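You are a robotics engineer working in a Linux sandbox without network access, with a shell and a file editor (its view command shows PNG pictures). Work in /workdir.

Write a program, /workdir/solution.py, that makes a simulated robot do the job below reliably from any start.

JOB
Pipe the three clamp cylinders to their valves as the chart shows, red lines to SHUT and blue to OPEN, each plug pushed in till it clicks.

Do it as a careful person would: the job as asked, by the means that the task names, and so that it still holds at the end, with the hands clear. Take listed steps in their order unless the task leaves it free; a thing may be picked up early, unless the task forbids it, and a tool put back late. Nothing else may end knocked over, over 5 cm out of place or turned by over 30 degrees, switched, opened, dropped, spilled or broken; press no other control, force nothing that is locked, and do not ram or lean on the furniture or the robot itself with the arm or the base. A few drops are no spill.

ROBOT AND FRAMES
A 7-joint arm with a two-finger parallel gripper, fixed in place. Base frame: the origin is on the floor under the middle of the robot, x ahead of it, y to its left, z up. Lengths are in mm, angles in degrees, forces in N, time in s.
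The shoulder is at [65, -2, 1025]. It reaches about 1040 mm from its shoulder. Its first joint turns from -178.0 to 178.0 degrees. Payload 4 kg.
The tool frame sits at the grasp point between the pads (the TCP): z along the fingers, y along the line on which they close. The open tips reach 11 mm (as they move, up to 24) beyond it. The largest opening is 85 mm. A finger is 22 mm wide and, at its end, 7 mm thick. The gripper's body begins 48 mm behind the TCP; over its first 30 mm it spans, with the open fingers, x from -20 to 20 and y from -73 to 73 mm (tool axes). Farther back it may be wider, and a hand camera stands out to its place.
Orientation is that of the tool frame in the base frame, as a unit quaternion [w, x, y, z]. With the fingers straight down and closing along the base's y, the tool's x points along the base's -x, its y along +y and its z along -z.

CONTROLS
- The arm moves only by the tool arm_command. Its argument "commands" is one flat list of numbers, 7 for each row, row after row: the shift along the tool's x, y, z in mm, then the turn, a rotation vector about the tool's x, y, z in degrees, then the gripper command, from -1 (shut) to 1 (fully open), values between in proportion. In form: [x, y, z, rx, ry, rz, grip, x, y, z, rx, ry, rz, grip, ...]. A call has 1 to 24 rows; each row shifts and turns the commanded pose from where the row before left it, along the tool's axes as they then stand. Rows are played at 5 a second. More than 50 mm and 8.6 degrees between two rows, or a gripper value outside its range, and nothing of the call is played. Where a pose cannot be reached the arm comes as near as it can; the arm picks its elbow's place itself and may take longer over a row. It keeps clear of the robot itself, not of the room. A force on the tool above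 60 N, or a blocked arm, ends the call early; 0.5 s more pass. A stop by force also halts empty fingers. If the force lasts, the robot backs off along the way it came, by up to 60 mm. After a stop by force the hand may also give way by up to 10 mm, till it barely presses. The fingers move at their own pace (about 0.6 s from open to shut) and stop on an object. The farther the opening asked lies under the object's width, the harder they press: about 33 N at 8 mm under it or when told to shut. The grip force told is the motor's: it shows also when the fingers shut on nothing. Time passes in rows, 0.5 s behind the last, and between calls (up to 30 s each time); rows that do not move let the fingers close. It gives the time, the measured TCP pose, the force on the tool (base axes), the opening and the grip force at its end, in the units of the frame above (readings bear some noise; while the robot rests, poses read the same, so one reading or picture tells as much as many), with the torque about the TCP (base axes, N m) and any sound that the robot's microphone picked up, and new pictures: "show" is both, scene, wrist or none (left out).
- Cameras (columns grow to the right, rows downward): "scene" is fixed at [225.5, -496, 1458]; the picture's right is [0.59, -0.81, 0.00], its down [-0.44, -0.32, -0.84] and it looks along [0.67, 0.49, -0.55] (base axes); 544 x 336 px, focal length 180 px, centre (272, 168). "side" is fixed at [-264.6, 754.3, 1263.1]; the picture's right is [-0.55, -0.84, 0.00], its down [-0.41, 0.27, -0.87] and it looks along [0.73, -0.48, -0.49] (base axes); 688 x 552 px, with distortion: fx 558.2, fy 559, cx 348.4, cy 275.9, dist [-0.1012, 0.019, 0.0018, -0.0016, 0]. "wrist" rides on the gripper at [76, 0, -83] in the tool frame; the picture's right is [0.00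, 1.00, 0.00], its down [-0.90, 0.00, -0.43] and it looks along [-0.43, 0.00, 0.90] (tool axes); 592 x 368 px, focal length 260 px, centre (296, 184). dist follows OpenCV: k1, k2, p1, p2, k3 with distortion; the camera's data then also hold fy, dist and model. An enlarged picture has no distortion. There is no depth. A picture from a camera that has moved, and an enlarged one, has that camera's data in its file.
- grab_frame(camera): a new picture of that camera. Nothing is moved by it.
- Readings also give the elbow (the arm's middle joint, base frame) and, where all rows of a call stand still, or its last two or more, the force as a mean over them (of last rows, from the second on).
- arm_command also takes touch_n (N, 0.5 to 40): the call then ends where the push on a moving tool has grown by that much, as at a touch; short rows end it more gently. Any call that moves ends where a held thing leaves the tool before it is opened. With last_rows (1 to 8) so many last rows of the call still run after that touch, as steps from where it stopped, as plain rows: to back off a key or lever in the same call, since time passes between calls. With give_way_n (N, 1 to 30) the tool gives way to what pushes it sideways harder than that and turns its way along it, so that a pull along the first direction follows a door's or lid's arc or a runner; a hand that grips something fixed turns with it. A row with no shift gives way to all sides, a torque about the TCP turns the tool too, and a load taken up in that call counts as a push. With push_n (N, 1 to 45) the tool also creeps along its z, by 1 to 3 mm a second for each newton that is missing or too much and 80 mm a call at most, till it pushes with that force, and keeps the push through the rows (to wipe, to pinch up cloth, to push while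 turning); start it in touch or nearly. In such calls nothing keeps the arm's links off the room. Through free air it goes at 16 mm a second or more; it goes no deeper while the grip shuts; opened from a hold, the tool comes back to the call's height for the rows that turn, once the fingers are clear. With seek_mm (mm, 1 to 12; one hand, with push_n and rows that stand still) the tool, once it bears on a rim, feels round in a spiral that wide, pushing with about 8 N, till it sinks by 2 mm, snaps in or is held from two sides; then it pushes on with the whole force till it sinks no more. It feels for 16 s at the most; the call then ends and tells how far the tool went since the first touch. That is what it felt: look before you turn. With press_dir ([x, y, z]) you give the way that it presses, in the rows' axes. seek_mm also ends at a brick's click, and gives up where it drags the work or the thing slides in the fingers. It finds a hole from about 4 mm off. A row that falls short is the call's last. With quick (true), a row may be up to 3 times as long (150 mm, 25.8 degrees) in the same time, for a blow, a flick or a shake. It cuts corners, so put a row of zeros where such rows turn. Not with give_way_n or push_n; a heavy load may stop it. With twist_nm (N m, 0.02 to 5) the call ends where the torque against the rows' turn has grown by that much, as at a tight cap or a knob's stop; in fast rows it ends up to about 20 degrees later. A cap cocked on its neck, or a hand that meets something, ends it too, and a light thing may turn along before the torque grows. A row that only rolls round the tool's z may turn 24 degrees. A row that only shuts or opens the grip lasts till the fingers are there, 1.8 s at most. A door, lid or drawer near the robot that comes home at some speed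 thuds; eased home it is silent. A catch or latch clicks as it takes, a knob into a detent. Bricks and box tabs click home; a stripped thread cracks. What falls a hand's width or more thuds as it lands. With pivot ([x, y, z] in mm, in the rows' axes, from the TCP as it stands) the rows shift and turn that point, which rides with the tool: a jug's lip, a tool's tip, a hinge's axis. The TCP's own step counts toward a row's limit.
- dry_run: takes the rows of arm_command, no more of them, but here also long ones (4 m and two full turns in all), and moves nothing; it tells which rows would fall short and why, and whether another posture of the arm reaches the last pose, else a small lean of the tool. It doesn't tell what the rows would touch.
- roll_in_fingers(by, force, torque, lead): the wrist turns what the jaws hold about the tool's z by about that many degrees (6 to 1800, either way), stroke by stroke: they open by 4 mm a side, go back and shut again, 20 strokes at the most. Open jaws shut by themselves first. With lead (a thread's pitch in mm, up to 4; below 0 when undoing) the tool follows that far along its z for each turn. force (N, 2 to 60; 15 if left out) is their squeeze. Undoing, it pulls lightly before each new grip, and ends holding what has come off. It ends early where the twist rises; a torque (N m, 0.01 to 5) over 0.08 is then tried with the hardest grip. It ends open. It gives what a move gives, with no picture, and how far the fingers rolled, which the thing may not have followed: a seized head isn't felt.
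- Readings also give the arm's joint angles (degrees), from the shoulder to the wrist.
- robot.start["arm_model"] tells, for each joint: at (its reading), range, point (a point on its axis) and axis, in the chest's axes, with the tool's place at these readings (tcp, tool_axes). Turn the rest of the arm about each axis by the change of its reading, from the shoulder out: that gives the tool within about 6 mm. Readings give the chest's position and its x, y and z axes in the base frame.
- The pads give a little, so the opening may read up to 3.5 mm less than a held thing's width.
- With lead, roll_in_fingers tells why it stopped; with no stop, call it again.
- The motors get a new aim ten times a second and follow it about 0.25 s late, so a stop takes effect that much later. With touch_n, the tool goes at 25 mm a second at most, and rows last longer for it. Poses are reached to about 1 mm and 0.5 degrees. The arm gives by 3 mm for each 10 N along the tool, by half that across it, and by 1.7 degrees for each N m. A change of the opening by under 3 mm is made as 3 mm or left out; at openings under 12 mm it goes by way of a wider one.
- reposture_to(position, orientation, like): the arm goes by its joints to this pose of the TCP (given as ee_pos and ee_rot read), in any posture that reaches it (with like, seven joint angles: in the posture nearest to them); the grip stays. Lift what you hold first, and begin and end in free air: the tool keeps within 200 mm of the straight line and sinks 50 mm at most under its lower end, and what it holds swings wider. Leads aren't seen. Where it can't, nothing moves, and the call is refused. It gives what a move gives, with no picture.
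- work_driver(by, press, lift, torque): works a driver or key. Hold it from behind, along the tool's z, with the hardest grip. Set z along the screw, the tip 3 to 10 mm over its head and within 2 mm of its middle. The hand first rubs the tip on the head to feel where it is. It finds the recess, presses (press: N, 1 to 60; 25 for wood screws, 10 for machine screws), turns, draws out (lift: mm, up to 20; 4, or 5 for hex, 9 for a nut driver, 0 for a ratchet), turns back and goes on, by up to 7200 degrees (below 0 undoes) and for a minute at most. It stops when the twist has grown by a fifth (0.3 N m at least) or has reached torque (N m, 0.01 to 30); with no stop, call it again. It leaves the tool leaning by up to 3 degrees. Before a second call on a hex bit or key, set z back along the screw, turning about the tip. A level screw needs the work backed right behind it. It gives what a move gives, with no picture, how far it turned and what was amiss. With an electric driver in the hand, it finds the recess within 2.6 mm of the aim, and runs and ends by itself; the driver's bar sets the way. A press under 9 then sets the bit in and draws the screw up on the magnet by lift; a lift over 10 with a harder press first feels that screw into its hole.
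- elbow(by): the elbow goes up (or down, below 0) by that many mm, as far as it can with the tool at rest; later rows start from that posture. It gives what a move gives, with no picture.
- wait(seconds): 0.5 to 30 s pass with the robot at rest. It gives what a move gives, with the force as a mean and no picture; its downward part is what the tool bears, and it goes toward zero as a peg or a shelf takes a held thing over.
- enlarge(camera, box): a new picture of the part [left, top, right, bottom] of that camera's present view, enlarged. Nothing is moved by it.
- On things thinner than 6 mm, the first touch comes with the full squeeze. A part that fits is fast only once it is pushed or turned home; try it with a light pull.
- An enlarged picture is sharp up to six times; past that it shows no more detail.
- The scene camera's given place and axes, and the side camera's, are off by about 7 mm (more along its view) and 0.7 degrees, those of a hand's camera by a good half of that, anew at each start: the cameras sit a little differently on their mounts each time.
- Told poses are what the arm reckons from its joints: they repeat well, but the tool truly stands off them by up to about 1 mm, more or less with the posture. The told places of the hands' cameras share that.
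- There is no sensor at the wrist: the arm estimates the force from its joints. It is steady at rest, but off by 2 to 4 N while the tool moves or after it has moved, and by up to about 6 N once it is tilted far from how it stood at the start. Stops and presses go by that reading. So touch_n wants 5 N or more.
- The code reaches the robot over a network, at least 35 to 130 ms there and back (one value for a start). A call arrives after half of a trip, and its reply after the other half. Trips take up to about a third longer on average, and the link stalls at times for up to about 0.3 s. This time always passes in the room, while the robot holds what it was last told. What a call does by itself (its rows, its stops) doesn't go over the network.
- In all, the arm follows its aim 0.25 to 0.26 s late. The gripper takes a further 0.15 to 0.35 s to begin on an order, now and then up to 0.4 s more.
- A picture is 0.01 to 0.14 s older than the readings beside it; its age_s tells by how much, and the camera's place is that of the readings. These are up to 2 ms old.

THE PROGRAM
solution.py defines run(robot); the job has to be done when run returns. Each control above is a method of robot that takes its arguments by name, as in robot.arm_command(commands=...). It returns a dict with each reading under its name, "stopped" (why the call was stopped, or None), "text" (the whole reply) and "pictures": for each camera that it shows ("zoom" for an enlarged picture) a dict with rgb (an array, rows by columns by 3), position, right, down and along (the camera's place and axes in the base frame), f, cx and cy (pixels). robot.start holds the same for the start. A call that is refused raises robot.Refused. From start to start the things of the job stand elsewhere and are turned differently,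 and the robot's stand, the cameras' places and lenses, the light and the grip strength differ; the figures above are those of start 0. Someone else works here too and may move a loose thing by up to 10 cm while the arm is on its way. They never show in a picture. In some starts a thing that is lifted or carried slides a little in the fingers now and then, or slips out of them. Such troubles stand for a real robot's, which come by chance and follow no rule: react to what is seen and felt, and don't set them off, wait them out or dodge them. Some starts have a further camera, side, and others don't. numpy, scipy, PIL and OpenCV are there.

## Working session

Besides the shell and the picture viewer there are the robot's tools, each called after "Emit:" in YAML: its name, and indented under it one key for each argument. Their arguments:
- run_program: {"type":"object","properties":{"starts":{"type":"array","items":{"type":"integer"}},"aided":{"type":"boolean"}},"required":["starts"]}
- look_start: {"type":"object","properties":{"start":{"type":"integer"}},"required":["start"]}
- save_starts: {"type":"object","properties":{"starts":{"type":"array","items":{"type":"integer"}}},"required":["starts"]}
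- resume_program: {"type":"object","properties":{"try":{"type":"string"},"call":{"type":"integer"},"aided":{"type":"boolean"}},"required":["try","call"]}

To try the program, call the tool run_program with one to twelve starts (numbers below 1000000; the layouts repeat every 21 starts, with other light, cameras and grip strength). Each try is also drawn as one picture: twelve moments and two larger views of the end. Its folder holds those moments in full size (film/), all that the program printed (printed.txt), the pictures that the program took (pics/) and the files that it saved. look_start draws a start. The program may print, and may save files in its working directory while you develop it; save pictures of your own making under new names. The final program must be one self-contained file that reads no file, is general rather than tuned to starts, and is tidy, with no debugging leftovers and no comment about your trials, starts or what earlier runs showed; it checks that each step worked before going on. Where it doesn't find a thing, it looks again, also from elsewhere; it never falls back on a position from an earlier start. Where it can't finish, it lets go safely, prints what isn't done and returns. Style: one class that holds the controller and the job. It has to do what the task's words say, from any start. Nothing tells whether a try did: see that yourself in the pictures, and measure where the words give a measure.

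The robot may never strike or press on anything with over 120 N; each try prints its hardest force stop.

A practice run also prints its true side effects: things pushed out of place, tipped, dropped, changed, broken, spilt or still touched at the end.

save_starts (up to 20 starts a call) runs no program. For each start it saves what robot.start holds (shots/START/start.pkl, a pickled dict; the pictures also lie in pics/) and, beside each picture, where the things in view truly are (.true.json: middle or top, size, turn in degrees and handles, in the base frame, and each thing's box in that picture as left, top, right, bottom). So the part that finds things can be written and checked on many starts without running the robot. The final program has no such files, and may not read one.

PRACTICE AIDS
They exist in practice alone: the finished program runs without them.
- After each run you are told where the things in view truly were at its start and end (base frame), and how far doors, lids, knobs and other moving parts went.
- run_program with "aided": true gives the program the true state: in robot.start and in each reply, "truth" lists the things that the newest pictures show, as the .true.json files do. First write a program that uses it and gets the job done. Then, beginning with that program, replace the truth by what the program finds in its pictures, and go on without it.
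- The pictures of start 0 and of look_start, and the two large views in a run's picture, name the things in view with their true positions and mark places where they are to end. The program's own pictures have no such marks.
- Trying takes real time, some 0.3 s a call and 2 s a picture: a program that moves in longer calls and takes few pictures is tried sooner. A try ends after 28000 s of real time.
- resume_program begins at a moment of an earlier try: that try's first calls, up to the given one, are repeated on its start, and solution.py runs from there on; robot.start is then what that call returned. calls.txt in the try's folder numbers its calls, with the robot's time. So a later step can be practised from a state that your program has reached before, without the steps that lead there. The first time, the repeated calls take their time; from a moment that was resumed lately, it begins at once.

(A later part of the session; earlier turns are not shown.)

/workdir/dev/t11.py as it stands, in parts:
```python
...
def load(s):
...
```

Emit:
run_program:
  starts: [210,211,212,215,217,218,221,222,224,227,229,230]

```text
start 210: the program ran to its end; ended at 761 s after 399 calls; force stops 0; side effects: none; picture: runs/043_start210/film.png
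truly, at the start (base frame, mm): red air line middle [348.0, 256.0, 743.0]; red air plug middle [146.0, 456.0, 747.0], turned 45.0 degrees; red air plug middle [550.0, 55.0, 747.0], turned 45.0 degrees; red air line middle [407.0, 300.0, 743.0]; red air plug middle [193.0, 488.0, 747.0], turned 49.0 degrees; red air plug middle [621.0, 112.0, 747.0], turned 49.0 degrees; red air line middle [394.0, 401.0, 743.0]; red air plug middle [194.0, 604.0, 747.0], turned 44.0 degrees; red air plug middle [593.0, 197.0, 747.0], turned 44.0 degrees; blue air line middle [462.0, 223.0, 743.0]; blue air plug middle [253.0, 416.0, 747.0], turned 47.0 degrees; blue air plug middle [672.0, 30.0, 747.0], turned 47.0 degrees; blue air line middle [516.0, 253.0, 743.0]; blue air plug middle [321.0, 461.0, 747.0], turned 43.0 degrees; blue air plug middle [710.0, 45.0, 747.0], turned 43.0 degrees; blue air line middle [487.0, 421.0, 743.0]
truly, at the end (base frame, mm): red air line middle [377.0, 358.0, 758.0]; red air plug middle [366.0, 557.0, 780.0], turned -45.0 degrees; red air plug middle [572.0, 350.0, 780.0], turned 135.0 degrees; red air line middle [496.0, 261.0, 756.0]; red air plug middle [467.0, 455.0, 780.0], turned -45.0 degrees; red air plug middle [713.0, 209.0, 780.0], turned 135.0 degrees; red air line middle [436.0, 318.0, 755.0]; red air plug middle [416.0, 506.0, 780.0], turned -45.0 degrees; red air plug middle [643.0, 279.0, 780.0], turned 135.0 degrees; blue air line middle [523.0, 229.0, 757.0]; blue air plug middle [493.0, 429.0, 780.0], turned -45.0 degrees; blue air plug middle [739.0, 183.0, 780.0], turned 135.0 degrees; blue air line middle [473.0, 275.0, 757.0]; blue air plug middle [442.0, 480.0, 780.0], turned -45.0 degrees; blue air plug middle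 [668.0, 254.0, 780.0], turned 135.0 degrees; blue air line middle [423.0, 330.0, 755.0]

start 211: the program ran to its end; ended at 769 s after 426 calls; force stops 0; side effects: none; picture: runs/043_start211/film.png
truly, at the start (base frame, mm): red air line middle [425.0, 200.0, 743.0]; red air plug middle [230.0, 408.0, 747.0], turned 43.0 degrees; red air plug middle [621.0, -7.0, 747.0], turned 43.0 degrees; red air line middle [412.0, 281.0, 743.0]; red air plug middle [197.0, 469.0, 747.0], turned 49.0 degrees; red air plug middle [627.0, 94.0, 747.0], turned 49.0 degrees; red air line middle [544.0, 315.0, 744.0]; red air plug middle [347.0, 514.0, 747.0], turned 52.0 degrees; red air plug middle [762.0, 141.0, 747.0], turned 58.0 degrees; blue air line middle [479.0, 162.0, 743.0]; blue air plug middle [283.0, 369.0, 747.0], turned 43.0 degrees; blue air plug middle [675.0, -45.0, 747.0], turned 43.0 degrees; blue air line middle [590.0, 189.0, 743.0]; blue air plug middle [390.0, 392.0, 747.0], turned 45.0 degrees; blue air plug middle [790.0, -14.0, 747.0], turned 45.0 degrees; blue air line middle [625.0, 232.0, 745.0]
truly, at the end (base frame, mm): red air line middle [444.0, 291.0, 758.0]; red air plug middle [436.0, 486.0, 780.0], turned -45.0 degrees; red air plug middle [643.0, 279.0, 780.0], turned 135.0 degrees; red air line middle [570.0, 194.0, 758.0]; red air plug middle [538.0, 384.0, 780.0], turned -45.0 degrees; red air plug middle [784.0, 138.0, 780.0], turned 135.0 degrees; red air line middle [510.0, 246.0, 756.0]; red air plug middle [487.0, 435.0, 780.0], turned -45.0 degrees; red air plug middle [713.0, 209.0, 780.0], turned 135.0 degrees; blue air line middle [535.0, 207.0, 757.0]; blue air plug middle [513.0, 409.0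, 780.0], turned -45.0 degrees; blue air plug middle [739.0, 183.0, 780.0], turned 135.0 degrees; blue air line middle [500.0, 257.0, 755.0]; blue air plug middle [462.0, 460.0, 780.0], turned -45.0 degrees; blue air plug middle [668.0, 254.0, 780.0], turned 137.0 degrees; blue air line middle [590.0, 176.0, 758.0]

start 212: the program ran to its end; ended at 757 s after 404 calls; force stops 0; side effects: none; picture: runs/043_start212/film.png
truly, at the start (base frame, mm): red air line middle [387.0, 109.0, 743.0]; red air plug middle [206.0, 328.0, 747.0], turned 38.0 degrees; red air plug middle [565.0, -107.0, 747.0], turned 52.0 degrees; red air line middle [474.0, 92.0, 744.0]; red air plug middle [274.0, 288.0, 747.0], turned 48.0 degrees; red air plug middle [685.0, -90.0, 747.0], turned 34.0 degrees; red air line middle [541.0, 150.0, 743.0]; red air plug middle [337.0, 349.0, 747.0], turned 46.0 degrees; red air plug middle [744.0, -50.0, 747.0], turned 46.0 degrees; blue air line middle [444.0, 54.0, 744.0]; blue air plug middle [232.0, 242.0, 747.0], turned 47.0 degrees; blue air plug middle [648.0, -143.0, 747.0], turned 43.0 degrees; blue air line middle [546.0, 35.0, 743.0]; blue air plug middle [365.0, 249.0, 747.0], turned 44.0 degrees; blue air plug middle [727.0, -179.0, 747.0], turned 42.0 degrees; blue air line middle [667.0, 106.0, 743.0]
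truly, at the end (base frame, mm): red air line middle [575.0, 38.0, 758.0]; red air plug middle [538.0, 243.0, 780.0], turned -45.0 degrees; red air plug middle [784.0, -4.0, 780.0], turned 136.0 degrees; red air line middle [465.0, 142.0, 756.0]; red air plug middle [436.0, 344.0, 780.0], turned -45.0 degrees; red air plug middle [643.0, 138.0, 780.0], turned 136.0 degrees; red air line middle [502.0, 109.0, 757.0]; red air plug middle [487.0, 293.0, 780.0], turned -45.0 degrees; red air plug middle [713.0, 67.0, 780.0], turned 136.0 degrees; blue air line middle [593.0, 19.0, 758.0]; blue air plug middle [564.0, 217.0, 780.0], turned -45.0 degrees; blue air plug middle [810.0, -29.0, 780.0], turned 137.0 degrees; blue air line middle [495.0, 116.0, 754.0]; blue air plug middle [462.0, 319.0, 780.0], turned -45.0 degrees; blue air plug middle [668.0, 112.0, 780.0], turned 135.0 degrees; blue air line middle [525.0, 85.0, 757.0]

start 215: the program ran to its end; ended at 791 s after 426 calls; force stops 0; side effects: none; picture: runs/043_start215/film.png
truly, at the start (base frame, mm): red air line middle [436.0, 193.0, 743.0]; red air plug middle [241.0, 401.0, 747.0], turned 43.0 degrees; red air plug middle [631.0, -15.0, 747.0], turned 43.0 degrees; red air line middle [540.0, 176.0, 743.0]; red air plug middle [338.0, 377.0, 747.0], turned 45.0 degrees; red air plug middle [742.0, -25.0, 747.0], turned 45.0 degrees; red air line middle [505.0, 341.0, 744.0]; red air plug middle [307.0, 545.0, 747.0], turned 43.0 degrees; red air plug middle [723.0, 159.0, 747.0], turned 55.0 degrees; blue air line middle [505.0, 156.0, 743.0]; blue air plug middle [302.0, 357.0, 747.0], turned 45.0 degrees; blue air plug middle [709.0, -43.0, 747.0], turned 45.0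 degrees; blue air line middle [634.0, 175.0, 743.0]; blue air plug middle [412.0, 353.0, 747.0], turned 51.0 degrees; blue air plug middle [856.0, -4.0, 747.0], turned 50.0 degrees; blue air line middle [588.0, 260.0, 744.0]
truly, at the end (base frame, mm): red air line middle [448.0, 287.0, 758.0]; red air plug middle [436.0, 486.0, 780.0], turned -45.0 degrees; red air plug middle [643.0, 279.0, 780.0], turned 135.0 degrees; red air line middle [507.0, 237.0, 756.0]; red air plug middle [487.0, 435.0, 780.0], turned -45.0 degrees; red air plug middle [713.0, 209.0, 780.0], turned 135.0 degrees; red air line middle [566.0, 208.0, 758.0]; red air plug middle [538.0, 384.0, 780.0], turned -45.0 degrees; red air plug middle [784.0, 138.0, 780.0], turned -45.0 degrees; blue air line middle [526.0, 220.0, 757.0]; blue air plug middle [513.0, 409.0, 780.0], turned -45.0 degrees; blue air plug middle [739.0, 183.0, 780.0], turned 136.0 degrees; blue air line middle [500.0, 255.0, 755.0]; blue air plug middle [462.0, 460.0, 780.0], turned -45.0 degrees; blue air plug middle [668.0, 254.0, 780.0], turned 135.0 degrees; blue air line middle [590.0, 177.0, 758.0]

start 217: the program ran to its end; ended at 857 s after 463 calls; force stops 0; side effects: none; picture: runs/043_start217/film.png
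truly, at the start (base frame, mm): red air line middle [432.0, 187.0, 743.0]; red air plug middle [232.0, 390.0, 747.0], turned 45.0 degrees; red air plug middle [632.0, -16.0, 747.0], turned 45.0 degrees; red air line middle [474.0, 266.0, 743.0]; red air plug middle [285.0, 479.0, 747.0], turned 42.0 degrees; red air plug middle [664.0, 54.0, 747.0], turned 42.0 degrees; red air line middle [528.0, 319.0, 744.0]; red air plug middle [337.0, 527.0, 747.0], turned 41.0 degrees; red air plug middle [711.0, 103.0, 747.0], turned 52.0 degrees; blue air line middle [536.0, 136.0, 743.0]; blue air plug middle [334.0, 336.0, 747.0], turned 45.0 degrees; blue air plug middle [739.0, -64.0, 747.0], turned 45.0 degrees; blue air line middle [653.0, 190.0, 743.0]; blue air plug middle [424.0, 354.0, 747.0], turned 47.0 degrees; blue air plug middle [884.0, 25.0, 747.0], turned 55.0 degrees; blue air line middle [630.0, 281.0, 743.0]
truly, at the end (base frame, mm): red air line middle [447.0, 288.0, 758.0]; red air plug middle [436.0, 486.0, 780.0], turned -45.0 degrees; red air plug middle [643.0, 279.0, 780.0], turned 135.0 degrees; red air line middle [515.0, 225.0, 758.0]; red air plug middle [487.0, 434.0, 780.0], turned -42.0 degrees; red air plug middle [713.0, 209.0, 780.0], turned 135.0 degrees; red air line middle [568.0, 210.0, 758.0]; red air plug middle [538.0, 384.0, 780.0], turned -45.0 degrees; red air plug middle [784.0, 138.0, 780.0], turned -45.0 degrees; blue air line middle [532.0, 211.0, 758.0]; blue air plug middle [513.0, 409.0, 780.0], turned -43.0 degrees; blue air plug middle [739.0, 183.0, 780.0], turned 135.0 degrees; blue air line middle [595.0, 160.0, 757.0]; blue air plug middle [564.0, 358.0, 780.0], turned -129.0 degrees; blue air plug middle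 [810.0, 112.0, 780.0], turned 135.0 degrees; blue air line middle [513.0, 252.0, 756.0]

start 218: the program ran to its end; ended at 734 s after 391 calls; force stops 0; side effects: none; picture: runs/043_start218/film.png
truly, at the start (base frame, mm): red air line middle [363.0, 170.0, 743.0]; red air plug middle [168.0, 378.0, 747.0], turned 43.0 degrees; red air plug middle [558.0, -38.0, 747.0], turned 43.0 degrees; red air line middle [380.0, 292.0, 743.0]; red air plug middle [190.0, 504.0, 747.0], turned 42.0 degrees; red air plug middle [570.0, 80.0, 747.0], turned 42.0 degrees; red air line middle [472.0, 383.0, 743.0]; red air plug middle [287.0, 599.0, 747.0], turned 37.0 degrees; red air plug middle [661.0, 169.0, 747.0], turned 41.0 degrees; blue air line middle [463.0, 146.0, 743.0]; blue air plug middle [253.0, 339.0, 747.0], turned 47.0 degrees; blue air plug middle [673.0, -47.0, 747.0], turned 47.0 degrees; blue air line middle [554.0, 173.0, 743.0]; blue air plug middle [346.0, 368.0, 747.0], turned 47.0 degrees; blue air plug middle [762.0, -22.0, 747.0], turned 47.0 degrees; blue air line middle [513.0, 263.0, 743.0]
truly, at the end (base frame, mm): red air line middle [379.0, 285.0, 758.0]; red air plug middle [366.0, 486.0, 780.0], turned -45.0 degrees; red air plug middle [572.0, 279.0, 780.0], turned 135.0 degrees; red air line middle [447.0, 239.0, 758.0]; red air plug middle [416.0, 435.0, 780.0], turned -45.0 degrees; red air plug middle [643.0, 209.0, 780.0], turned 135.0 degrees; red air line middle [500.0, 186.0, 755.0]; red air plug middle [467.0, 384.0, 780.0], turned -45.0 degrees; red air plug middle [713.0, 138.0, 780.0], turned 135.0 degrees; blue air line middle [529.0, 150.0, 757.0]; blue air plug middle [493.0,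 358.0, 780.0], turned -45.0 degrees; blue air plug middle [739.0, 112.0, 780.0], turned 135.0 degrees; blue air line middle [440.0, 255.0, 754.0]; blue air plug middle [391.0, 460.0, 780.0], turned -45.0 degrees; blue air plug middle [598.0, 254.0, 780.0], turned 135.0 degrees; blue air line middle [468.0, 221.0, 754.0]

start 221: the program ran to its end; ended at 739 s after 400 calls; force stops 0; side effects: none; picture: runs/043_start221/film.png
truly, at the start (base frame, mm): red air line middle [421.0, 182.0, 743.0]; red air plug middle [220.0, 383.0, 747.0], turned 45.0 degrees; red air plug middle [623.0, -20.0, 747.0], turned 45.0 degrees; red air line middle [443.0, 271.0, 743.0]; red air plug middle [252.0, 483.0, 747.0], turned 42.0 degrees; red air plug middle [632.0, 58.0, 747.0], turned 40.0 degrees; red air line middle [517.0, 349.0, 743.0]; red air plug middle [336.0, 569.0, 747.0], turned 39.0 degrees; red air plug middle [697.0, 128.0, 747.0], turned 39.0 degrees; blue air line middle [526.0, 150.0, 743.0]; blue air plug middle [317.0, 344.0, 747.0], turned 46.0 degrees; blue air plug middle [736.0, -42.0, 747.0], turned 49.0 degrees; blue air line middle [487.0, 203.0, 743.0]; blue air plug middle [277.0, 397.0, 747.0], turned 48.0 degrees; blue air plug middle [694.0, 9.0, 747.0], turned 42.0 degrees; blue air line middle [672.0, 226.0, 743.0]
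truly, at the end (base frame, mm): red air line middle [515.0, 239.0, 760.0]; red air plug middle [487.0, 435.0, 780.0], turned -45.0 degrees; red air plug middle [713.0, 209.0, 780.0], turned 135.0 degrees; red air line middle [564.0, 201.0, 759.0]; red air plug middle [538.0, 384.0, 780.0], turned -44.0 degrees; red air plug middle [784.0, 138.0, 780.0], turned 134.0 degrees; red air line middle [458.0, 284.0, 755.0]; red air plug middle [436.0, 486.0, 780.0], turned -45.0 degrees; red air plug middle [643.0, 279.0, 780.0], turned 135.0 degrees; blue air line middle [539.0, 215.0, 755.0]; blue air plug middle [513.0, 409.0, 780.0], turned -45.0 degrees; blue air plug middle [739.0, 183.0, 780.0], turned 135.0 degrees; blue air line middle [492.0, 263.0, 757.0]; blue air plug middle [462.0, 460.0, 780.0], turned -45.0 degrees; blue air plug middle [668.0, 254.0, 780.0], turned 135.0 degrees; blue air line middle [592.0, 164.0, 759.0]

start 222: the program ran to its end; ended at 851 s after 474 calls; force stops 0; side effects: none; picture: runs/043_start222/film.png
truly, at the start (base frame, mm): red air line middle [407.0, 215.0, 743.0]; red air plug middle [207.0, 418.0, 747.0], turned 45.0 degrees; red air plug middle [607.0, 11.0, 747.0], turned 45.0 degrees; red air line middle [464.0, 280.0, 743.0]; red air plug middle [256.0, 474.0, 747.0], turned 56.0 degrees; red air plug middle [659.0, 72.0, 747.0], turned 43.0 degrees; red air line middle [501.0, 388.0, 743.0]; red air plug middle [291.0, 581.0, 747.0], turned 52.0 degrees; red air plug middle [709.0, 193.0, 747.0], turned 47.0 degrees; blue air line middle [515.0, 169.0, 743.0]; blue air plug middle [307.0, 364.0, 747.0], turned 47.0 degrees; blue air plug middle [724.0, -25.0, 747.0], turned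 47.0 degrees; blue air line middle [538.0, 243.0, 743.0]; blue air plug middle [309.0, 407.0, 747.0], turned 69.0 degrees; blue air plug middle [750.0, 53.0, 747.0], turned 48.0 degrees; blue air line middle [541.0, 322.0, 743.0]
truly, at the end (base frame, mm): red air line middle [413.0, 321.0, 757.0]; red air plug middle [401.0, 521.0, 780.0], turned -45.0 degrees; red air plug middle [607.0, 315.0, 780.0], turned 135.0 degrees; red air line middle [491.0, 271.0, 757.0]; red air plug middle [452.0, 470.0, 780.0], turned -45.0 degrees; red air plug middle [678.0, 244.0, 780.0], turned -45.0 degrees; red air line middle [537.0, 249.0, 756.0]; red air plug middle [503.0, 419.0, 780.0], turned -45.0 degrees; red air plug middle [749.0, 173.0, 780.0], turned 135.0 degrees; blue air line middle [448.0, 293.0, 756.0]; blue air plug middle [426.0, 496.0, 780.0], turned -45.0 degrees; blue air plug middle [633.0, 289.0, 780.0], turned 135.0 degrees; blue air line middle [564.0, 191.0, 754.0]; blue air plug middle [528.0, 394.0, 780.0], turned -45.0 degrees; blue air plug middle [774.0, 148.0, 780.0], turned 136.0 degrees; blue air line middle [535.0, 234.0, 756.0]

start 224: the program ran to its end; ended at 750 s after 392 calls; force stops 0; side effects: none; picture: runs/043_start224/film.png
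truly, at the start (base frame, mm): red air line middle [393.0, 145.0, 743.0]; red air plug middle [185.0, 340.0, 747.0], turned 47.0 degrees; red air plug middle [601.0, -49.0, 747.0], turned 47.0 degrees; red air line middle [469.0, 142.0, 743.0]; red air plug middle [260.0, 335.0, 747.0], turned 48.0 degrees; red air plug middle [678.0, -51.0, 747.0], turned 47.0 degrees; red air line middle [490.0, 251.0, 743.0]; red air plug middle [287.0, 449.0, 747.0], turned 45.0 degrees; red air plug middle [678.0, 44.0, 747.0], turned 29.0 degrees; blue air line middle [390.0, 227.0, 744.0]; blue air plug middle [194.0, 430.0, 747.0], turned 43.0 degrees; blue air plug middle [583.0, 25.0, 747.0], turned 56.0 degrees; blue air line middle [539.0, 153.0, 744.0]; blue air plug middle [359.0, 355.0, 747.0], turned 17.0 degrees; blue air plug middle [762.0, -20.0, 747.0], turned 43.0 degrees; blue air line middle [530.0, 299.0, 743.0]
truly, at the end (base frame, mm): red air line middle [549.0, 137.0, 757.0]; red air plug middle [503.0, 349.0, 780.0], turned -45.0 degrees; red air plug middle [749.0, 103.0, 780.0], turned 135.0 degrees; red air line middle [449.0, 239.0, 757.0]; red air plug middle [401.0, 450.0, 780.0], turned -45.0 degrees; red air plug middle [607.0, 244.0, 780.0], turned 135.0 degrees; red air line middle [471.0, 211.0, 756.0]; red air plug middle [452.0, 400.0, 780.0], turned -45.0 degrees; red air plug middle [678.0, 173.0, 780.0], turned 135.0 degrees; blue air line middle [552.0, 136.0, 762.0]; blue air plug middle [528.0, 323.0, 780.0], turned -45.0 degrees; blue air plug middle [774.0, 77.0, 780.0], turned 136.0 degrees; blue air line middle [463.0, 221.0, 754.0]; blue air plug middle [426.0, 425.0, 780.0], turned -45.0 degrees; blue air plug middle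 [633.0, 218.0, 780.0], turned 135.0 degrees; blue air line middle [496.0, 188.0, 755.0]

start 227: the program ran to its end; ended at 789 s after 427 calls; force stops 0; side effects: none; picture: runs/043_start227/film.png
truly, at the start (base frame, mm): red air line middle [436.0, 84.0, 743.0]; red air plug middle [233.0, 285.0, 747.0], turned 45.0 degrees; red air plug middle [638.0, -116.0, 747.0], turned 45.0 degrees; red air line middle [460.0, 194.0, 743.0]; red air plug middle [262.0, 399.0, 747.0], turned 44.0 degrees; red air plug middle [659.0, -10.0, 747.0], turned 44.0 degrees; red air line middle [508.0, 251.0, 743.0]; red air plug middle [315.0, 461.0, 747.0], turned 43.0 degrees; red air plug middle [701.0, 41.0, 747.0], turned 43.0 degrees; blue air line middle [555.0, 57.0, 743.0]; blue air plug middle [339.0, 244.0, 747.0], turned 49.0 degrees; blue air plug middle [771.0, -129.0, 747.0], turned 49.0 degrees; blue air line middle [535.0, 148.0, 743.0]; blue air plug middle [335.0, 351.0, 747.0], turned 45.0 degrees; blue air plug middle [736.0, -54.0, 747.0], turned 45.0 degrees; blue air line middle [572.0, 266.0, 743.0]
truly, at the end (base frame, mm): red air line middle [572.0, 105.0, 760.0]; red air plug middle [538.0, 313.0, 780.0], turned -45.0 degrees; red air plug middle [784.0, 67.0, 780.0], turned -64.0 degrees; red air line middle [463.0, 210.0, 755.0]; red air plug middle [436.0, 415.0, 780.0], turned -45.0 degrees; red air plug middle [643.0, 209.0, 780.0], turned 135.0 degrees; red air line middle [501.0, 177.0, 758.0]; red air plug middle [487.0, 364.0, 780.0], turned -44.0 degrees; red air plug middle [713.0, 138.0, 780.0], turned 136.0 degrees; blue air line middle [600.0, 80.0, 758.0]; blue air plug middle [564.0, 288.0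, 780.0], turned -46.0 degrees; blue air plug middle [810.0, 42.0, 780.0], turned 135.0 degrees; blue air line middle [478.0, 194.0, 756.0]; blue air plug middle [462.0, 390.0, 780.0], turned -45.0 degrees; blue air plug middle [668.0, 183.0, 780.0], turned 135.0 degrees; blue air line middle [528.0, 158.0, 756.0]

start 229: the program ran to its end; ended at 740 s after 385 calls; force stops 0; side effects: none; picture: runs/043_start229/film.png
truly, at the start (base frame, mm): red air line middle [231.0, 250.0, 743.0]; red air plug middle [45.0, 466.0, 747.0], turned 41.0 degrees; red air plug middle [417.0, 33.0, 747.0], turned 41.0 degrees; red air line middle [335.0, 233.0, 743.0]; red air plug middle [125.0, 426.0, 747.0], turned 47.0 degrees; red air plug middle [545.0, 40.0, 747.0], turned 47.0 degrees; red air line middle [423.0, 236.0, 743.0]; red air plug middle [220.0, 436.0, 747.0], turned 45.0 degrees; red air plug middle [626.0, 36.0, 747.0], turned 45.0 degrees; blue air line middle [297.0, 207.0, 744.0]; blue air plug middle [63.0, 358.0, 747.0], turned 76.0 degrees; blue air plug middle [506.0, 14.0, 747.0], turned 47.0 degrees; blue air line middle [394.0, 331.0, 743.0]; blue air plug middle [209.0, 544.0, 747.0], turned 48.0 degrees; blue air plug middle [607.0, 153.0, 747.0], turned 62.0 degrees; blue air line middle [501.0, 241.0, 744.0]
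truly, at the end (base frame, mm): red air line middle [439.0, 169.0, 760.0]; red air plug middle [397.0, 384.0, 780.0], turned -45.0 degrees; red air plug middle [643.0, 138.0, 780.0], turned 135.0 degrees; red air line middle [308.0, 287.0, 757.0]; red air plug middle [295.0, 486.0, 780.0], turned -46.0 degrees; red air plug middle [501.0, 279.0, 780.0], turned 135.0 degrees; red air line middle [366.0, 234.0, 758.0]; red air plug middle [346.0, 435.0, 780.0], turned -45.0 degrees; red air plug middle [572.0, 209.0, 780.0], turned 135.0 degrees; blue air line middle [454.0, 154.0, 760.0]; blue air plug middle [422.0, 358.0, 780.0], turned -45.0 degrees; blue air plug middle [668.0, 112.0, 780.0], turned 135.0 degrees; blue air line middle [330.0, 276.0, 755.0]; blue air plug middle [320.0, 460.0, 780.0], turned -45.0 degrees; blue air plug middle [527.0, 254.0, 780.0], turned 136.0 degrees; blue air line middle [406.0, 199.0, 756.0]

start 230: the program ran to its end; ended at 693 s after 371 calls; force stops 0; side effects: none; picture: runs/043_start230/film.png
truly, at the start (base frame, mm): red air line middle [337.0, -128.0, 743.0]; red air plug middle [326.0, 157.0, 747.0], turned 2.0 degrees; red air plug middle [348.0, -412.0, 747.0], turned 2.0 degrees; red air line middle [411.0, -109.0, 743.0]; red air plug middle [404.0, 176.0, 747.0], turned 2.0 degrees; red air plug middle [420.0, -394.0, 747.0], turned 2.0 degrees; red air line middle [485.0, -108.0, 743.0]; red air plug middle [503.0, 176.0, 747.0], turned -4.0 degrees; red air plug middle [466.0, -393.0, 747.0], turned -4.0 degrees; blue air line middle [353.0, -220.0, 743.0]; blue air plug middle [372.0, 64.0, 747.0], turned -4.0 degrees; blue air plug middle [336.0, -505.0, 747.0], turned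 -4.0 degrees; blue air line middle [451.0, -232.0, 743.0]; blue air plug middle [454.0, 53.0, 747.0], turned 0.0 degrees; blue air plug middle [449.0, -517.0, 747.0], turned 0.0 degrees; blue air line middle [517.0, -255.0, 743.0]
truly, at the end (base frame, mm): red air line middle [437.0, -212.0, 761.0]; red air plug middle [552.0, -59.0, 780.0], turned -56.0 degrees; red air plug middle [552.0, -407.0, 780.0], turned 90.0 degrees; red air line middle [426.0, -81.0, 755.0]; red air plug middle [552.0, 85.0, 780.0], turned -90.0 degrees; red air plug middle [552.0, -207.0, 780.0], turned 90.0 degrees; red air line middle [427.0, -139.0, 756.0]; red air plug middle [552.0, 13.0, 780.0], turned -90.0 degrees; red air plug middle [552.0, -307.0, 780.0], turned 90.0 degrees; blue air line middle [455.0, -286.0, 762.0]; blue air plug middle [552.0, -95.0, 780.0], turned -90.0 degrees; blue air plug middle [552.0, -443.0, 780.0], turned 91.0 degrees; blue air line middle [430.0, -121.0, 755.0]; blue air plug middle [552.0, 49.0, 780.0], turned -90.0 degrees; blue air plug middle [552.0, -243.0, 780.0], turned 90.0 degrees; blue air line middle [431.0, -164.0, 757.0]
```

```bash
cd /workdir && for d in runs/043_*; do echo "$d: $(cat $d/printed.txt | tr '\n' ' ' | cut -c1-200)"; done; ls runs/043_start217 runs/043_start217/film; ls runs/043_start217/pics | tail -8; head -5 runs/043_start217/calls.txt; cat dev/surveys.py
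```

```text
runs/043_start210: 
runs/043_start211: 
runs/043_start212: 
runs/043_start215: 
runs/043_start217: 
runs/043_start218: 
runs/043_start221: 
runs/043_start222: 
runs/043_start224: 
runs/043_start227: 
runs/043_start229: 
runs/043_start230: 
runs/043_start217:
calls.txt
film
film.png
pics
printed.txt
solution.py

runs/043_start217/film:
00_0s.png
01_24s.png
02_57s.png
03_99s.png
04_140s.png
05_188s.png
06_248s.png
07_322s.png
08_411s.png
09_568s.png
10_711s.png
11_857s.png
499_zoom.json
499_zoom.png
502_zoom.json
502_zoom.png
505_zoom.json
505_zoom.png
508_zoom.json
508_zoom.png
1 1.0 s arm_command
2 7.7 s reposture_to
3 7.8 s grab_frame
4 10.4 s arm_command
5 10.5 s enlarge
# surveys.py run_dir [first last] : montage of the survey picture pairs of a clean run
import sys,glob,json,cv2,numpy as np,re
d=sys.argv[1]
calls=[l.split() for l in open(f'runs/{d}/calls.txt')]
pics=sorted(glob.glob(f'runs/{d}/pics/*_zoom.json'))
ns=[int(p.split('/')[-1].split('_')[0]) for p in pics]
M={n:json.load(open(p)) for n,p in zip(ns,pics)}
ns.sort()
pairs=[(a,b) for a,b in zip(ns,ns[1:]) if np.allclose(M[a]['position'],M[b]['position'],atol=1) and M[a]['position'][2]>1150 and abs(M[a]['f']-M[b]['f'])<1 and M[a]['cx']>M[b]['cx']+100 and np.allclose(M[a]['along'],M[b]['along'],atol=.01)]
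print(len(pairs),[a for a,b in pairs])
if len(sys.argv)>2:
    ims=[]
    for k in eval(sys.argv[2]):
        a,b=pairs[k]
        L,R=(cv2.imread(f'runs/{d}/pics/{n:03d}_zoom.png') for n in (a,b))
        off=int(round(M[a]['cx']-M[b]['cx'])); seam=(off+L.shape[1])//2
        im=np.hstack([L[:,:seam],R[:,seam-off:]])[30:340,120:860].copy()
        cv2.putText(im,f'{k}:{a}',(5,20),0,0.7,(0,255,255),2); ims.append(im)
    while len(ims)%2: ims.append(ims[0]*0)
    cv2.imwrite('dev/v.png',np.vstack([np.hstack(ims[i:i+2]) for i in range(0,len(ims),2)]))
```

View /workdir/runs/043_start217/film.png

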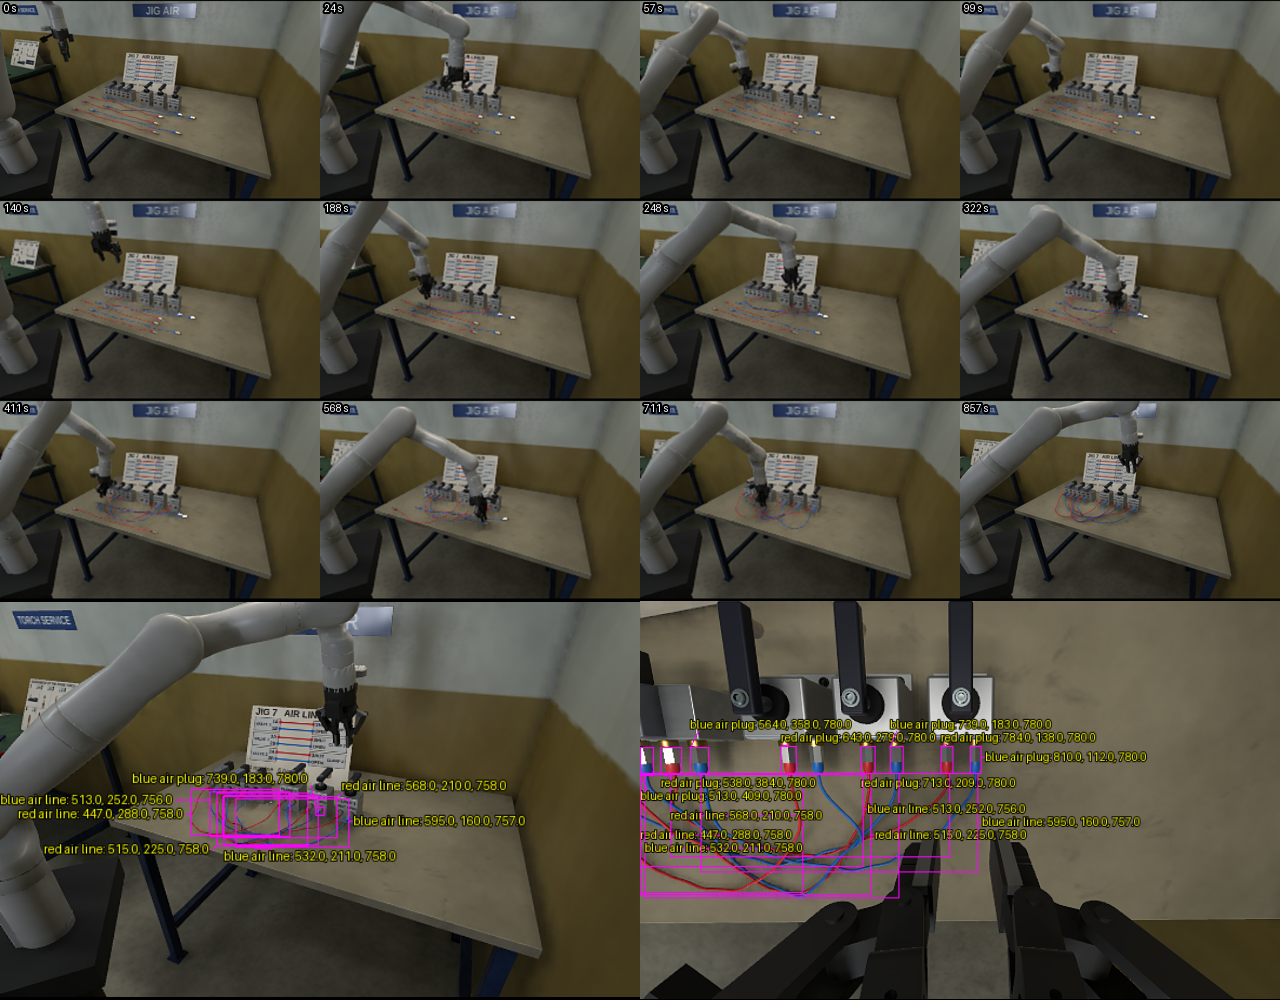

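```bash
cd /workdir && cat > dev/lasts.py <<'E'
import sys,glob,json,cv2,numpy as np
ims=[]
for d in sorted(glob.glob(f'runs/{sys.argv[1]}_*')):
    pics=sorted(glob.glob(f'{d}/pics/*_zoom.json'))
    M={int(p.split('/')[-1].split('_')[0]):json.load(open(p)) for p in pics}
    ns=sorted(M)
    pairs=[(a,b) for a,b in zip(ns,ns[1:]) if np.allclose(M[a]['position'],M[b]['position'],atol=1) and M[a]['position'][2]>1150 and abs(M[a]['f']-M[b]['f'])<1 and M[a]['cx']>M[b]['cx']+100 and np.allclose(M[a]['along'],M[b]['along'],atol=.01)]
    a,b=pairs[-1]
    print(d,len(pairs),'surveys')
    L,R=(cv2.imread(f'{d}/pics/{n:03d}_zoom.png') for n in (a,b))
    off=int(round(M[a]['cx']-M[b]['cx'])); seam=(off+L.shape[1])//2
    im=np.hstack([L[:,:seam],R[:,seam-off:]])[60:320,220:760].copy()
    cv2.putText(im,d[-3:],(5,20),0,0.7,(0,255,255),2); ims.append(im)
cv2.imwrite('dev/v.png',np.vstack([np.hstack(ims[i:i+3]) for i in range(0,len(ims),3)]))
E
python3 dev/lasts.py 043; cut -d' ' -f4- runs/043_*/calls.txt | sort | uniq -c; cat runs/043_start217/pics/499_zoom.json | head -c 600
```

```text
runs/043_start210 20 surveys
runs/043_start211 20 surveys
runs/043_start212 18 surveys
runs/043_start215 21 surveys
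runs/043_start217 23 surveys
runs/043_start218 18 surveys
runs/043_start221 19 surveys
runs/043_start222 23 surveys
runs/043_start224 18 surveys
runs/043_start227 20 surveys
runs/043_start229 17 surveys
runs/043_start230 16 surveys
   3682 arm_command
   1204 enlarge
     18 grab_frame
     54 reposture_to
{"position": [737.5, 231.2, 950.1], "right": [0.7048, -0.7094, -0.0032], "down": [-0.6967, -0.6931, 0.1854], "along": [-0.1337, -0.1284, -0.9827], "f": 895.0, "cx": 285.7, "cy": 192.6, "age_s": 0.101}
```

View /workdir/dev/v.png

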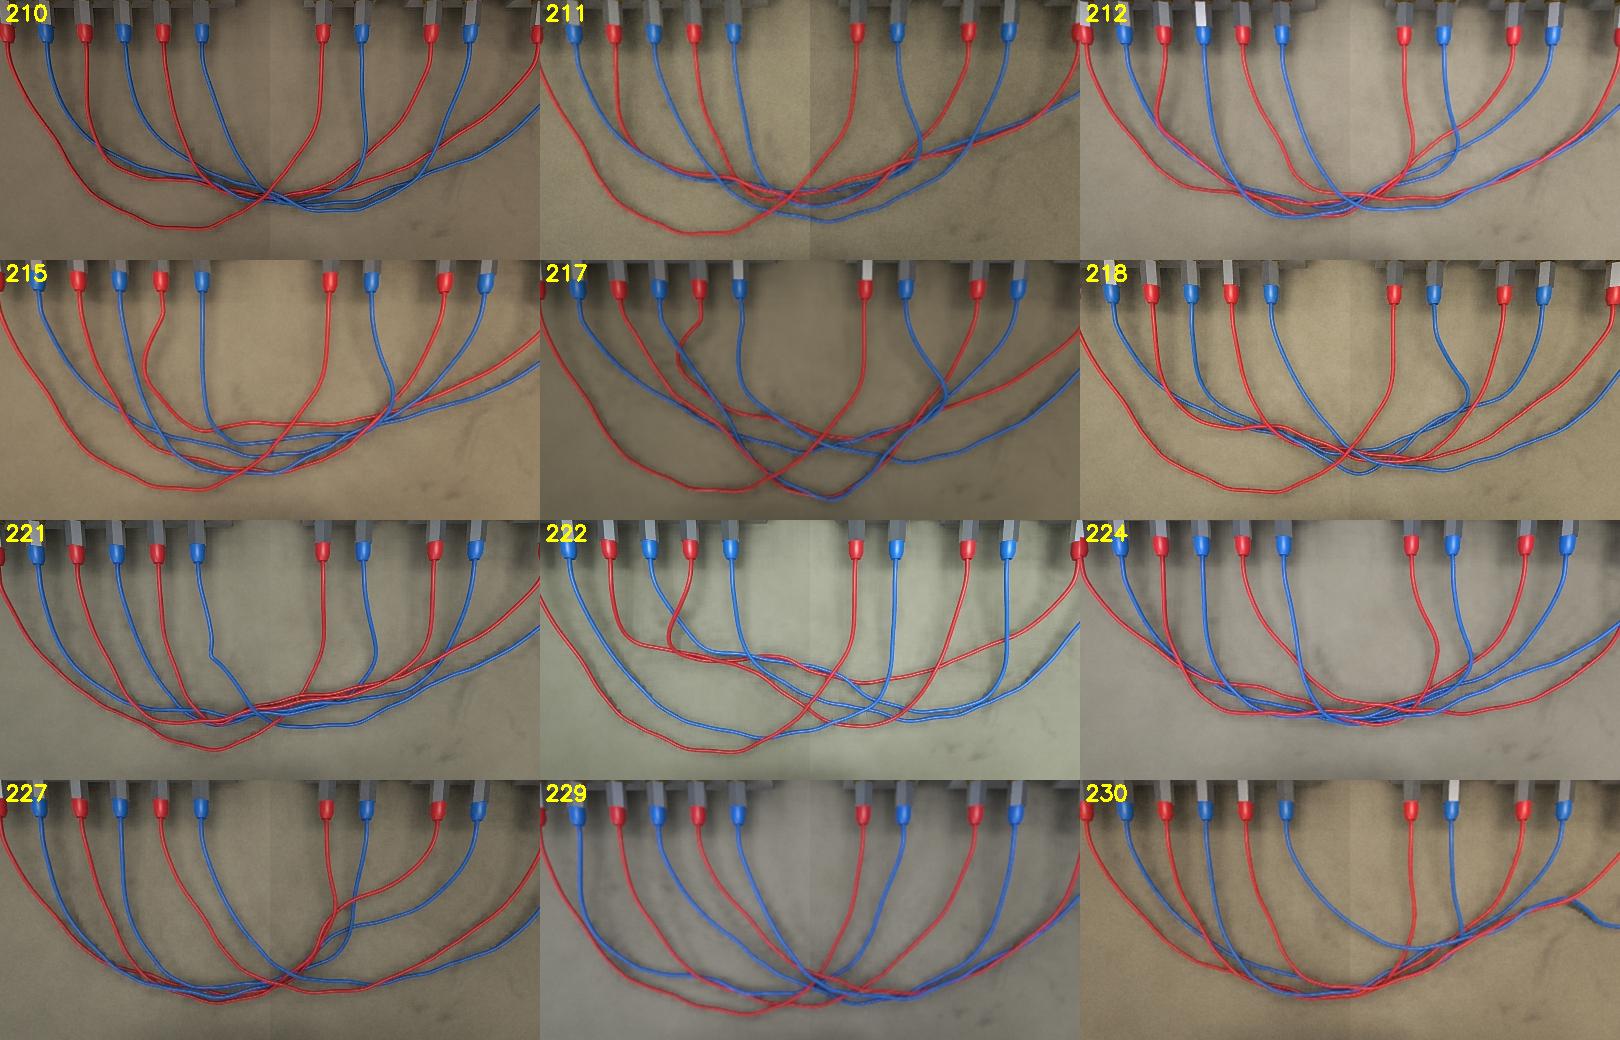

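```bash
cd /workdir && sed -i 's/\[60:320,220:760\]/[30:320,130:870]/; s/ims\[i:i+3\]/ims[i:i+2]/; s/len(ims),3)/len(ims),2)/' dev/lasts.py && python3 dev/lasts.py 043 >/dev/null
cat > dev/slips.py <<'E'
import sys,glob,json,numpy as np
for d in sorted(glob.glob(f'runs/{sys.argv[1]}_*')):
    calls=[l.split() for l in open(f'{d}/calls.txt')]
    T=[float(c[1]) for c in calls]; N=[c[3] for c in calls]
    pics=sorted(glob.glob(f'{d}/pics/*_zoom.json'),key=lambda p:int(p.split('/')[-1].split('_')[0]))
    M=[json.load(open(p)) for p in pics]; ids=[int(p.split('/')[-1].split('_')[0]) for p in pics]
    en=[i for i,n in enumerate(N) if n=='enlarge']
    assert len(en)==len(M)
    s=''
    for k,(i,m) in enumerate(zip(en,M)):
        z=m['position'][2]-740
        kind='S' if z>400 else 'c'
        nxt=en[k+1] if k+1<len(en) else len(N)
        dur=[round(T[j]-T[j-1],1) for j in range(i+1,nxt)]
        if len(sys.argv)>2 and d.endswith(sys.argv[2]): print(ids[k],kind,round(z),round(m['f']),np.round(m['along'][2],3),dur)
E
python3 dev/slips.py 043 217
```

```text
6 c 314 458 -0.983 [2.6]
9 c 314 679 -1.0 [2.6]
11 c 314 460 -0.984 [2.7]
14 c 312 389 -0.983 [2.6]
16 c 314 550 -1.0 [2.6]
19 c 314 386 -0.984 [3.8]
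21 S 458 431 -0.983 []
22 S 458 431 -0.983 [4.9]
25 c 188 737 -0.983 [1.3, 2.8, 2.0, 1.9]
31 c 188 741 -0.983 [1.4, 3.3, 2.0, 1.9]
37 S 455 431 -0.984 []
38 S 455 431 -0.984 [6.9]
41 c 187 730 -0.903 [1.2, 3.8]
45 S 455 431 -0.982 []
46 S 455 431 -0.982 [6.8]
49 c 188 737 -0.906 [2.0, 0.9, 3.0, 1.0, 1.2, 1.0, 4.1, 1.6, 1.4, 1.4, 1.7, 3.8]
65 S 455 431 -0.983 []
66 S 455 431 -0.983 [6.5]
69 c 193 731 -0.983 [1.6, 0.9, 1.0, 3.2, 0.9, 1.2, 16.7, 0.8]
80 c 164 948 -0.983 [1.0, 2.8, 3.3, 2.1, 1.2, 1.4]
88 c 210 895 -0.981 [1.2, 2.0]
92 S 456 431 -0.983 []
93 S 456 431 -0.983 [6.4]
95 c 193 737 -0.984 [1.6, 0.9, 3.1, 0.9, 1.2, 10.8]
104 c 163 948 -0.984 [0.9, 1.0, 2.8, 3.2, 2.2, 1.2, 1.3]
113 c 210 896 -0.981 [1.2, 2.6]
116 S 455 431 -0.983 []
117 S 455 431 -0.983 [6.6]
120 c 187 734 -0.901 [1.4, 1.0, 2.2, 1.1, 1.2, 4.3, 1.6, 1.2, 1.3, 1.6, 3.2]
133 S 456 431 -0.983 []
134 S 456 431 -0.983 [6.7]
137 c 194 737 -0.984 [1.6, 1.0, 3.0, 1.0, 1.3, 11.3]
145 c 163 948 -0.984 [1.0, 2.6, 3.3, 2.1, 1.2, 1.4]
152 c 210 895 -0.98 [1.1, 2.6]
156 S 456 431 -0.983 []
157 S 456 431 -0.983 [5.5]
159 c 195 742 -0.984 [1.7, 0.9, 1.0, 3.0, 1.0, 1.1, 13.1]
169 c 162 948 -0.983 [0.9, 2.7, 3.0, 2.2, 1.2, 1.3]
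176 c 210 895 -0.98 [1.2, 2.5]
180 S 456 431 -0.984 []
181 S 456 431 -0.984 [6.3]
183 c 194 737 -0.984 [1.6, 1.0, 2.7, 0.9, 1.2, 14.7]
191 c 161 948 -0.982 [1.0, 2.9, 3.2, 2.1, 1.2, 1.4]
198 c 210 895 -0.982 [1.1, 2.6]
201 S 456 431 -0.983 []
202 S 456 431 -0.983 [5.6]
205 c 193 731 -0.982 [1.6, 0.9, 1.0, 3.0, 0.9, 1.2, 12.1]
214 c 162 948 -0.983 [1.0, 2.9, 3.3, 2.1, 1.2, 1.4]
221 c 210 895 -0.98 [1.3, 1.9]
224 S 456 431 -0.982 []
225 S 456 431 -0.982 [5.5]
228 c 188 737 -0.904 [1.5, 0.9, 2.2, 1.2, 1.1, 4.3, 1.8, 1.2, 1.3, 1.7, 2.5]
240 S 456 431 -0.984 []
241 S 456 431 -0.984 [6.8]
244 c 192 730 -0.982 [1.6, 0.9, 1.0, 1.0, 2.9, 1.0, 1.1, 10.0]
253 c 162 948 -0.983 [1.0, 1.0, 0.9, 3.2, 2.9, 2.2, 1.6, 1.4]
263 c 211 895 -0.986 [1.2, 2.5, 2.6]
267 S 455 431 -0.983 []
268 S 455 431 -0.983 [6.6]
271 c 190 679 -0.906 [1.8, 1.0, 3.4, 1.0, 1.2, 1.0, 1.9, 1.6, 1.4, 1.4, 1.6, 2.5]
284 S 456 431 -0.983 []
285 S 456 431 -0.983 [6.7]
288 c 193 734 -0.983 [1.6, 0.9, 2.9, 1.0, 1.1, 13.7, 3.0]
296 c 162 948 -0.983 [1.0, 1.0, 0.9, 3.1, 3.0, 2.2, 1.2, 1.4]
306 c 211 895 -0.978 [1.2, 2.0]
309 S 455 431 -0.983 []
310 S 455 431 -0.983 [5.8]
312 c 187 715 -0.901 [2.0, 0.9, 2.9, 1.0, 1.1, 1.0, 5.3, 1.6, 1.4, 1.4, 1.6, 3.2, 2.8]
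327 S 455 431 -0.982 []
328 S 455 431 -0.982 [5.5]
330 c 193 731 -0.983 [1.6, 0.9, 1.0, 2.9, 1.0, 1.1, 14.3]
339 c 162 948 -0.983 [1.0, 0.9, 1.0, 2.8, 2.8, 2.3, 1.2, 1.3]
349 c 210 895 -0.98 [1.2, 2.0]
352 S 456 431 -0.984 []
353 S 456 431 -0.984 [5.5]
355 c 194 737 -0.983 [1.6, 1.0, 1.1, 2.9, 1.0, 1.2, 13.1]
364 c 163 948 -0.984 [1.0, 2.9, 3.2, 2.3, 1.6, 1.4]
371 c 210 895 -0.98 [1.2, 2.7]
374 S 455 431 -0.983 []
375 S 455 431 -0.983 [5.0]
377 c 192 730 -0.983 [1.7, 1.0, 1.0, 2.9, 1.0, 1.2, 11.5]
386 c 163 948 -0.983 [1.0, 2.7, 3.2, 2.2, 1.2, 1.3]
393 c 210 895 -0.981 [1.2, 2.6]
396 S 455 431 -0.983 []
397 S 455 431 -0.983 [5.6]
399 c 187 731 -0.9 [1.4, 1.0, 1.0, 2.7, 0.9, 1.2, 1.0, 7.0, 1.6, 1.2, 1.3, 1.6, 3.2]
414 S 455 431 -0.983 []
415 S 455 431 -0.983 [5.6]
417 c 188 734 -0.902 [1.3, 1.0, 2.2, 5.6, 1.0, 3.5, 1.0, 2.4, 1.1, 1.4, 1.6, 3.1]
431 S 455 431 -0.983 []
432 S 455 431 -0.983 [4.9]
434 c 188 737 -0.903 [1.3, 1.0, 2.2, 1.2, 1.1, 2.6, 1.8, 1.2, 1.4, 1.5, 2.6]
446 S 455 431 -0.983 []
447 S 455 431 -0.983 [4.7]
449 c 193 734 -0.983 [1.6, 1.0, 0.9, 1.0, 2.7, 0.9, 1.2, 10.8]
459 c 163 948 -0.982 [1.0, 0.9, 1.0, 2.8, 2.9, 2.2, 1.0, 1.3]
468 c 209 890 -0.98 [1.2, 2.1]
471 S 455 431 -0.982 []
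472 S 455 431 -0.982 [4.6]
474 c 211 901 -0.983 [1.2, 1.9]
477 c 211 895 -0.984 [1.2, 1.8]
480 c 210 895 -0.983 [1.2, 1.8]
483 c 210 895 -0.983 [1.1, 1.8]
486 c 210 895 -0.983 [1.2, 1.7]
489 c 211 901 -0.983 [1.2, 1.7]
492 c 211 901 -0.983 [1.2, 1.8]
496 c 211 895 -0.984 [1.2, 1.8]
499 c 210 895 -0.983 [1.2, 1.8]
502 c 211 901 -0.983 [1.2, 1.8]
505 c 211 895 -0.983 [1.1, 2.0]
508 c 211 904 -0.983 [1.2, 1.8]
```

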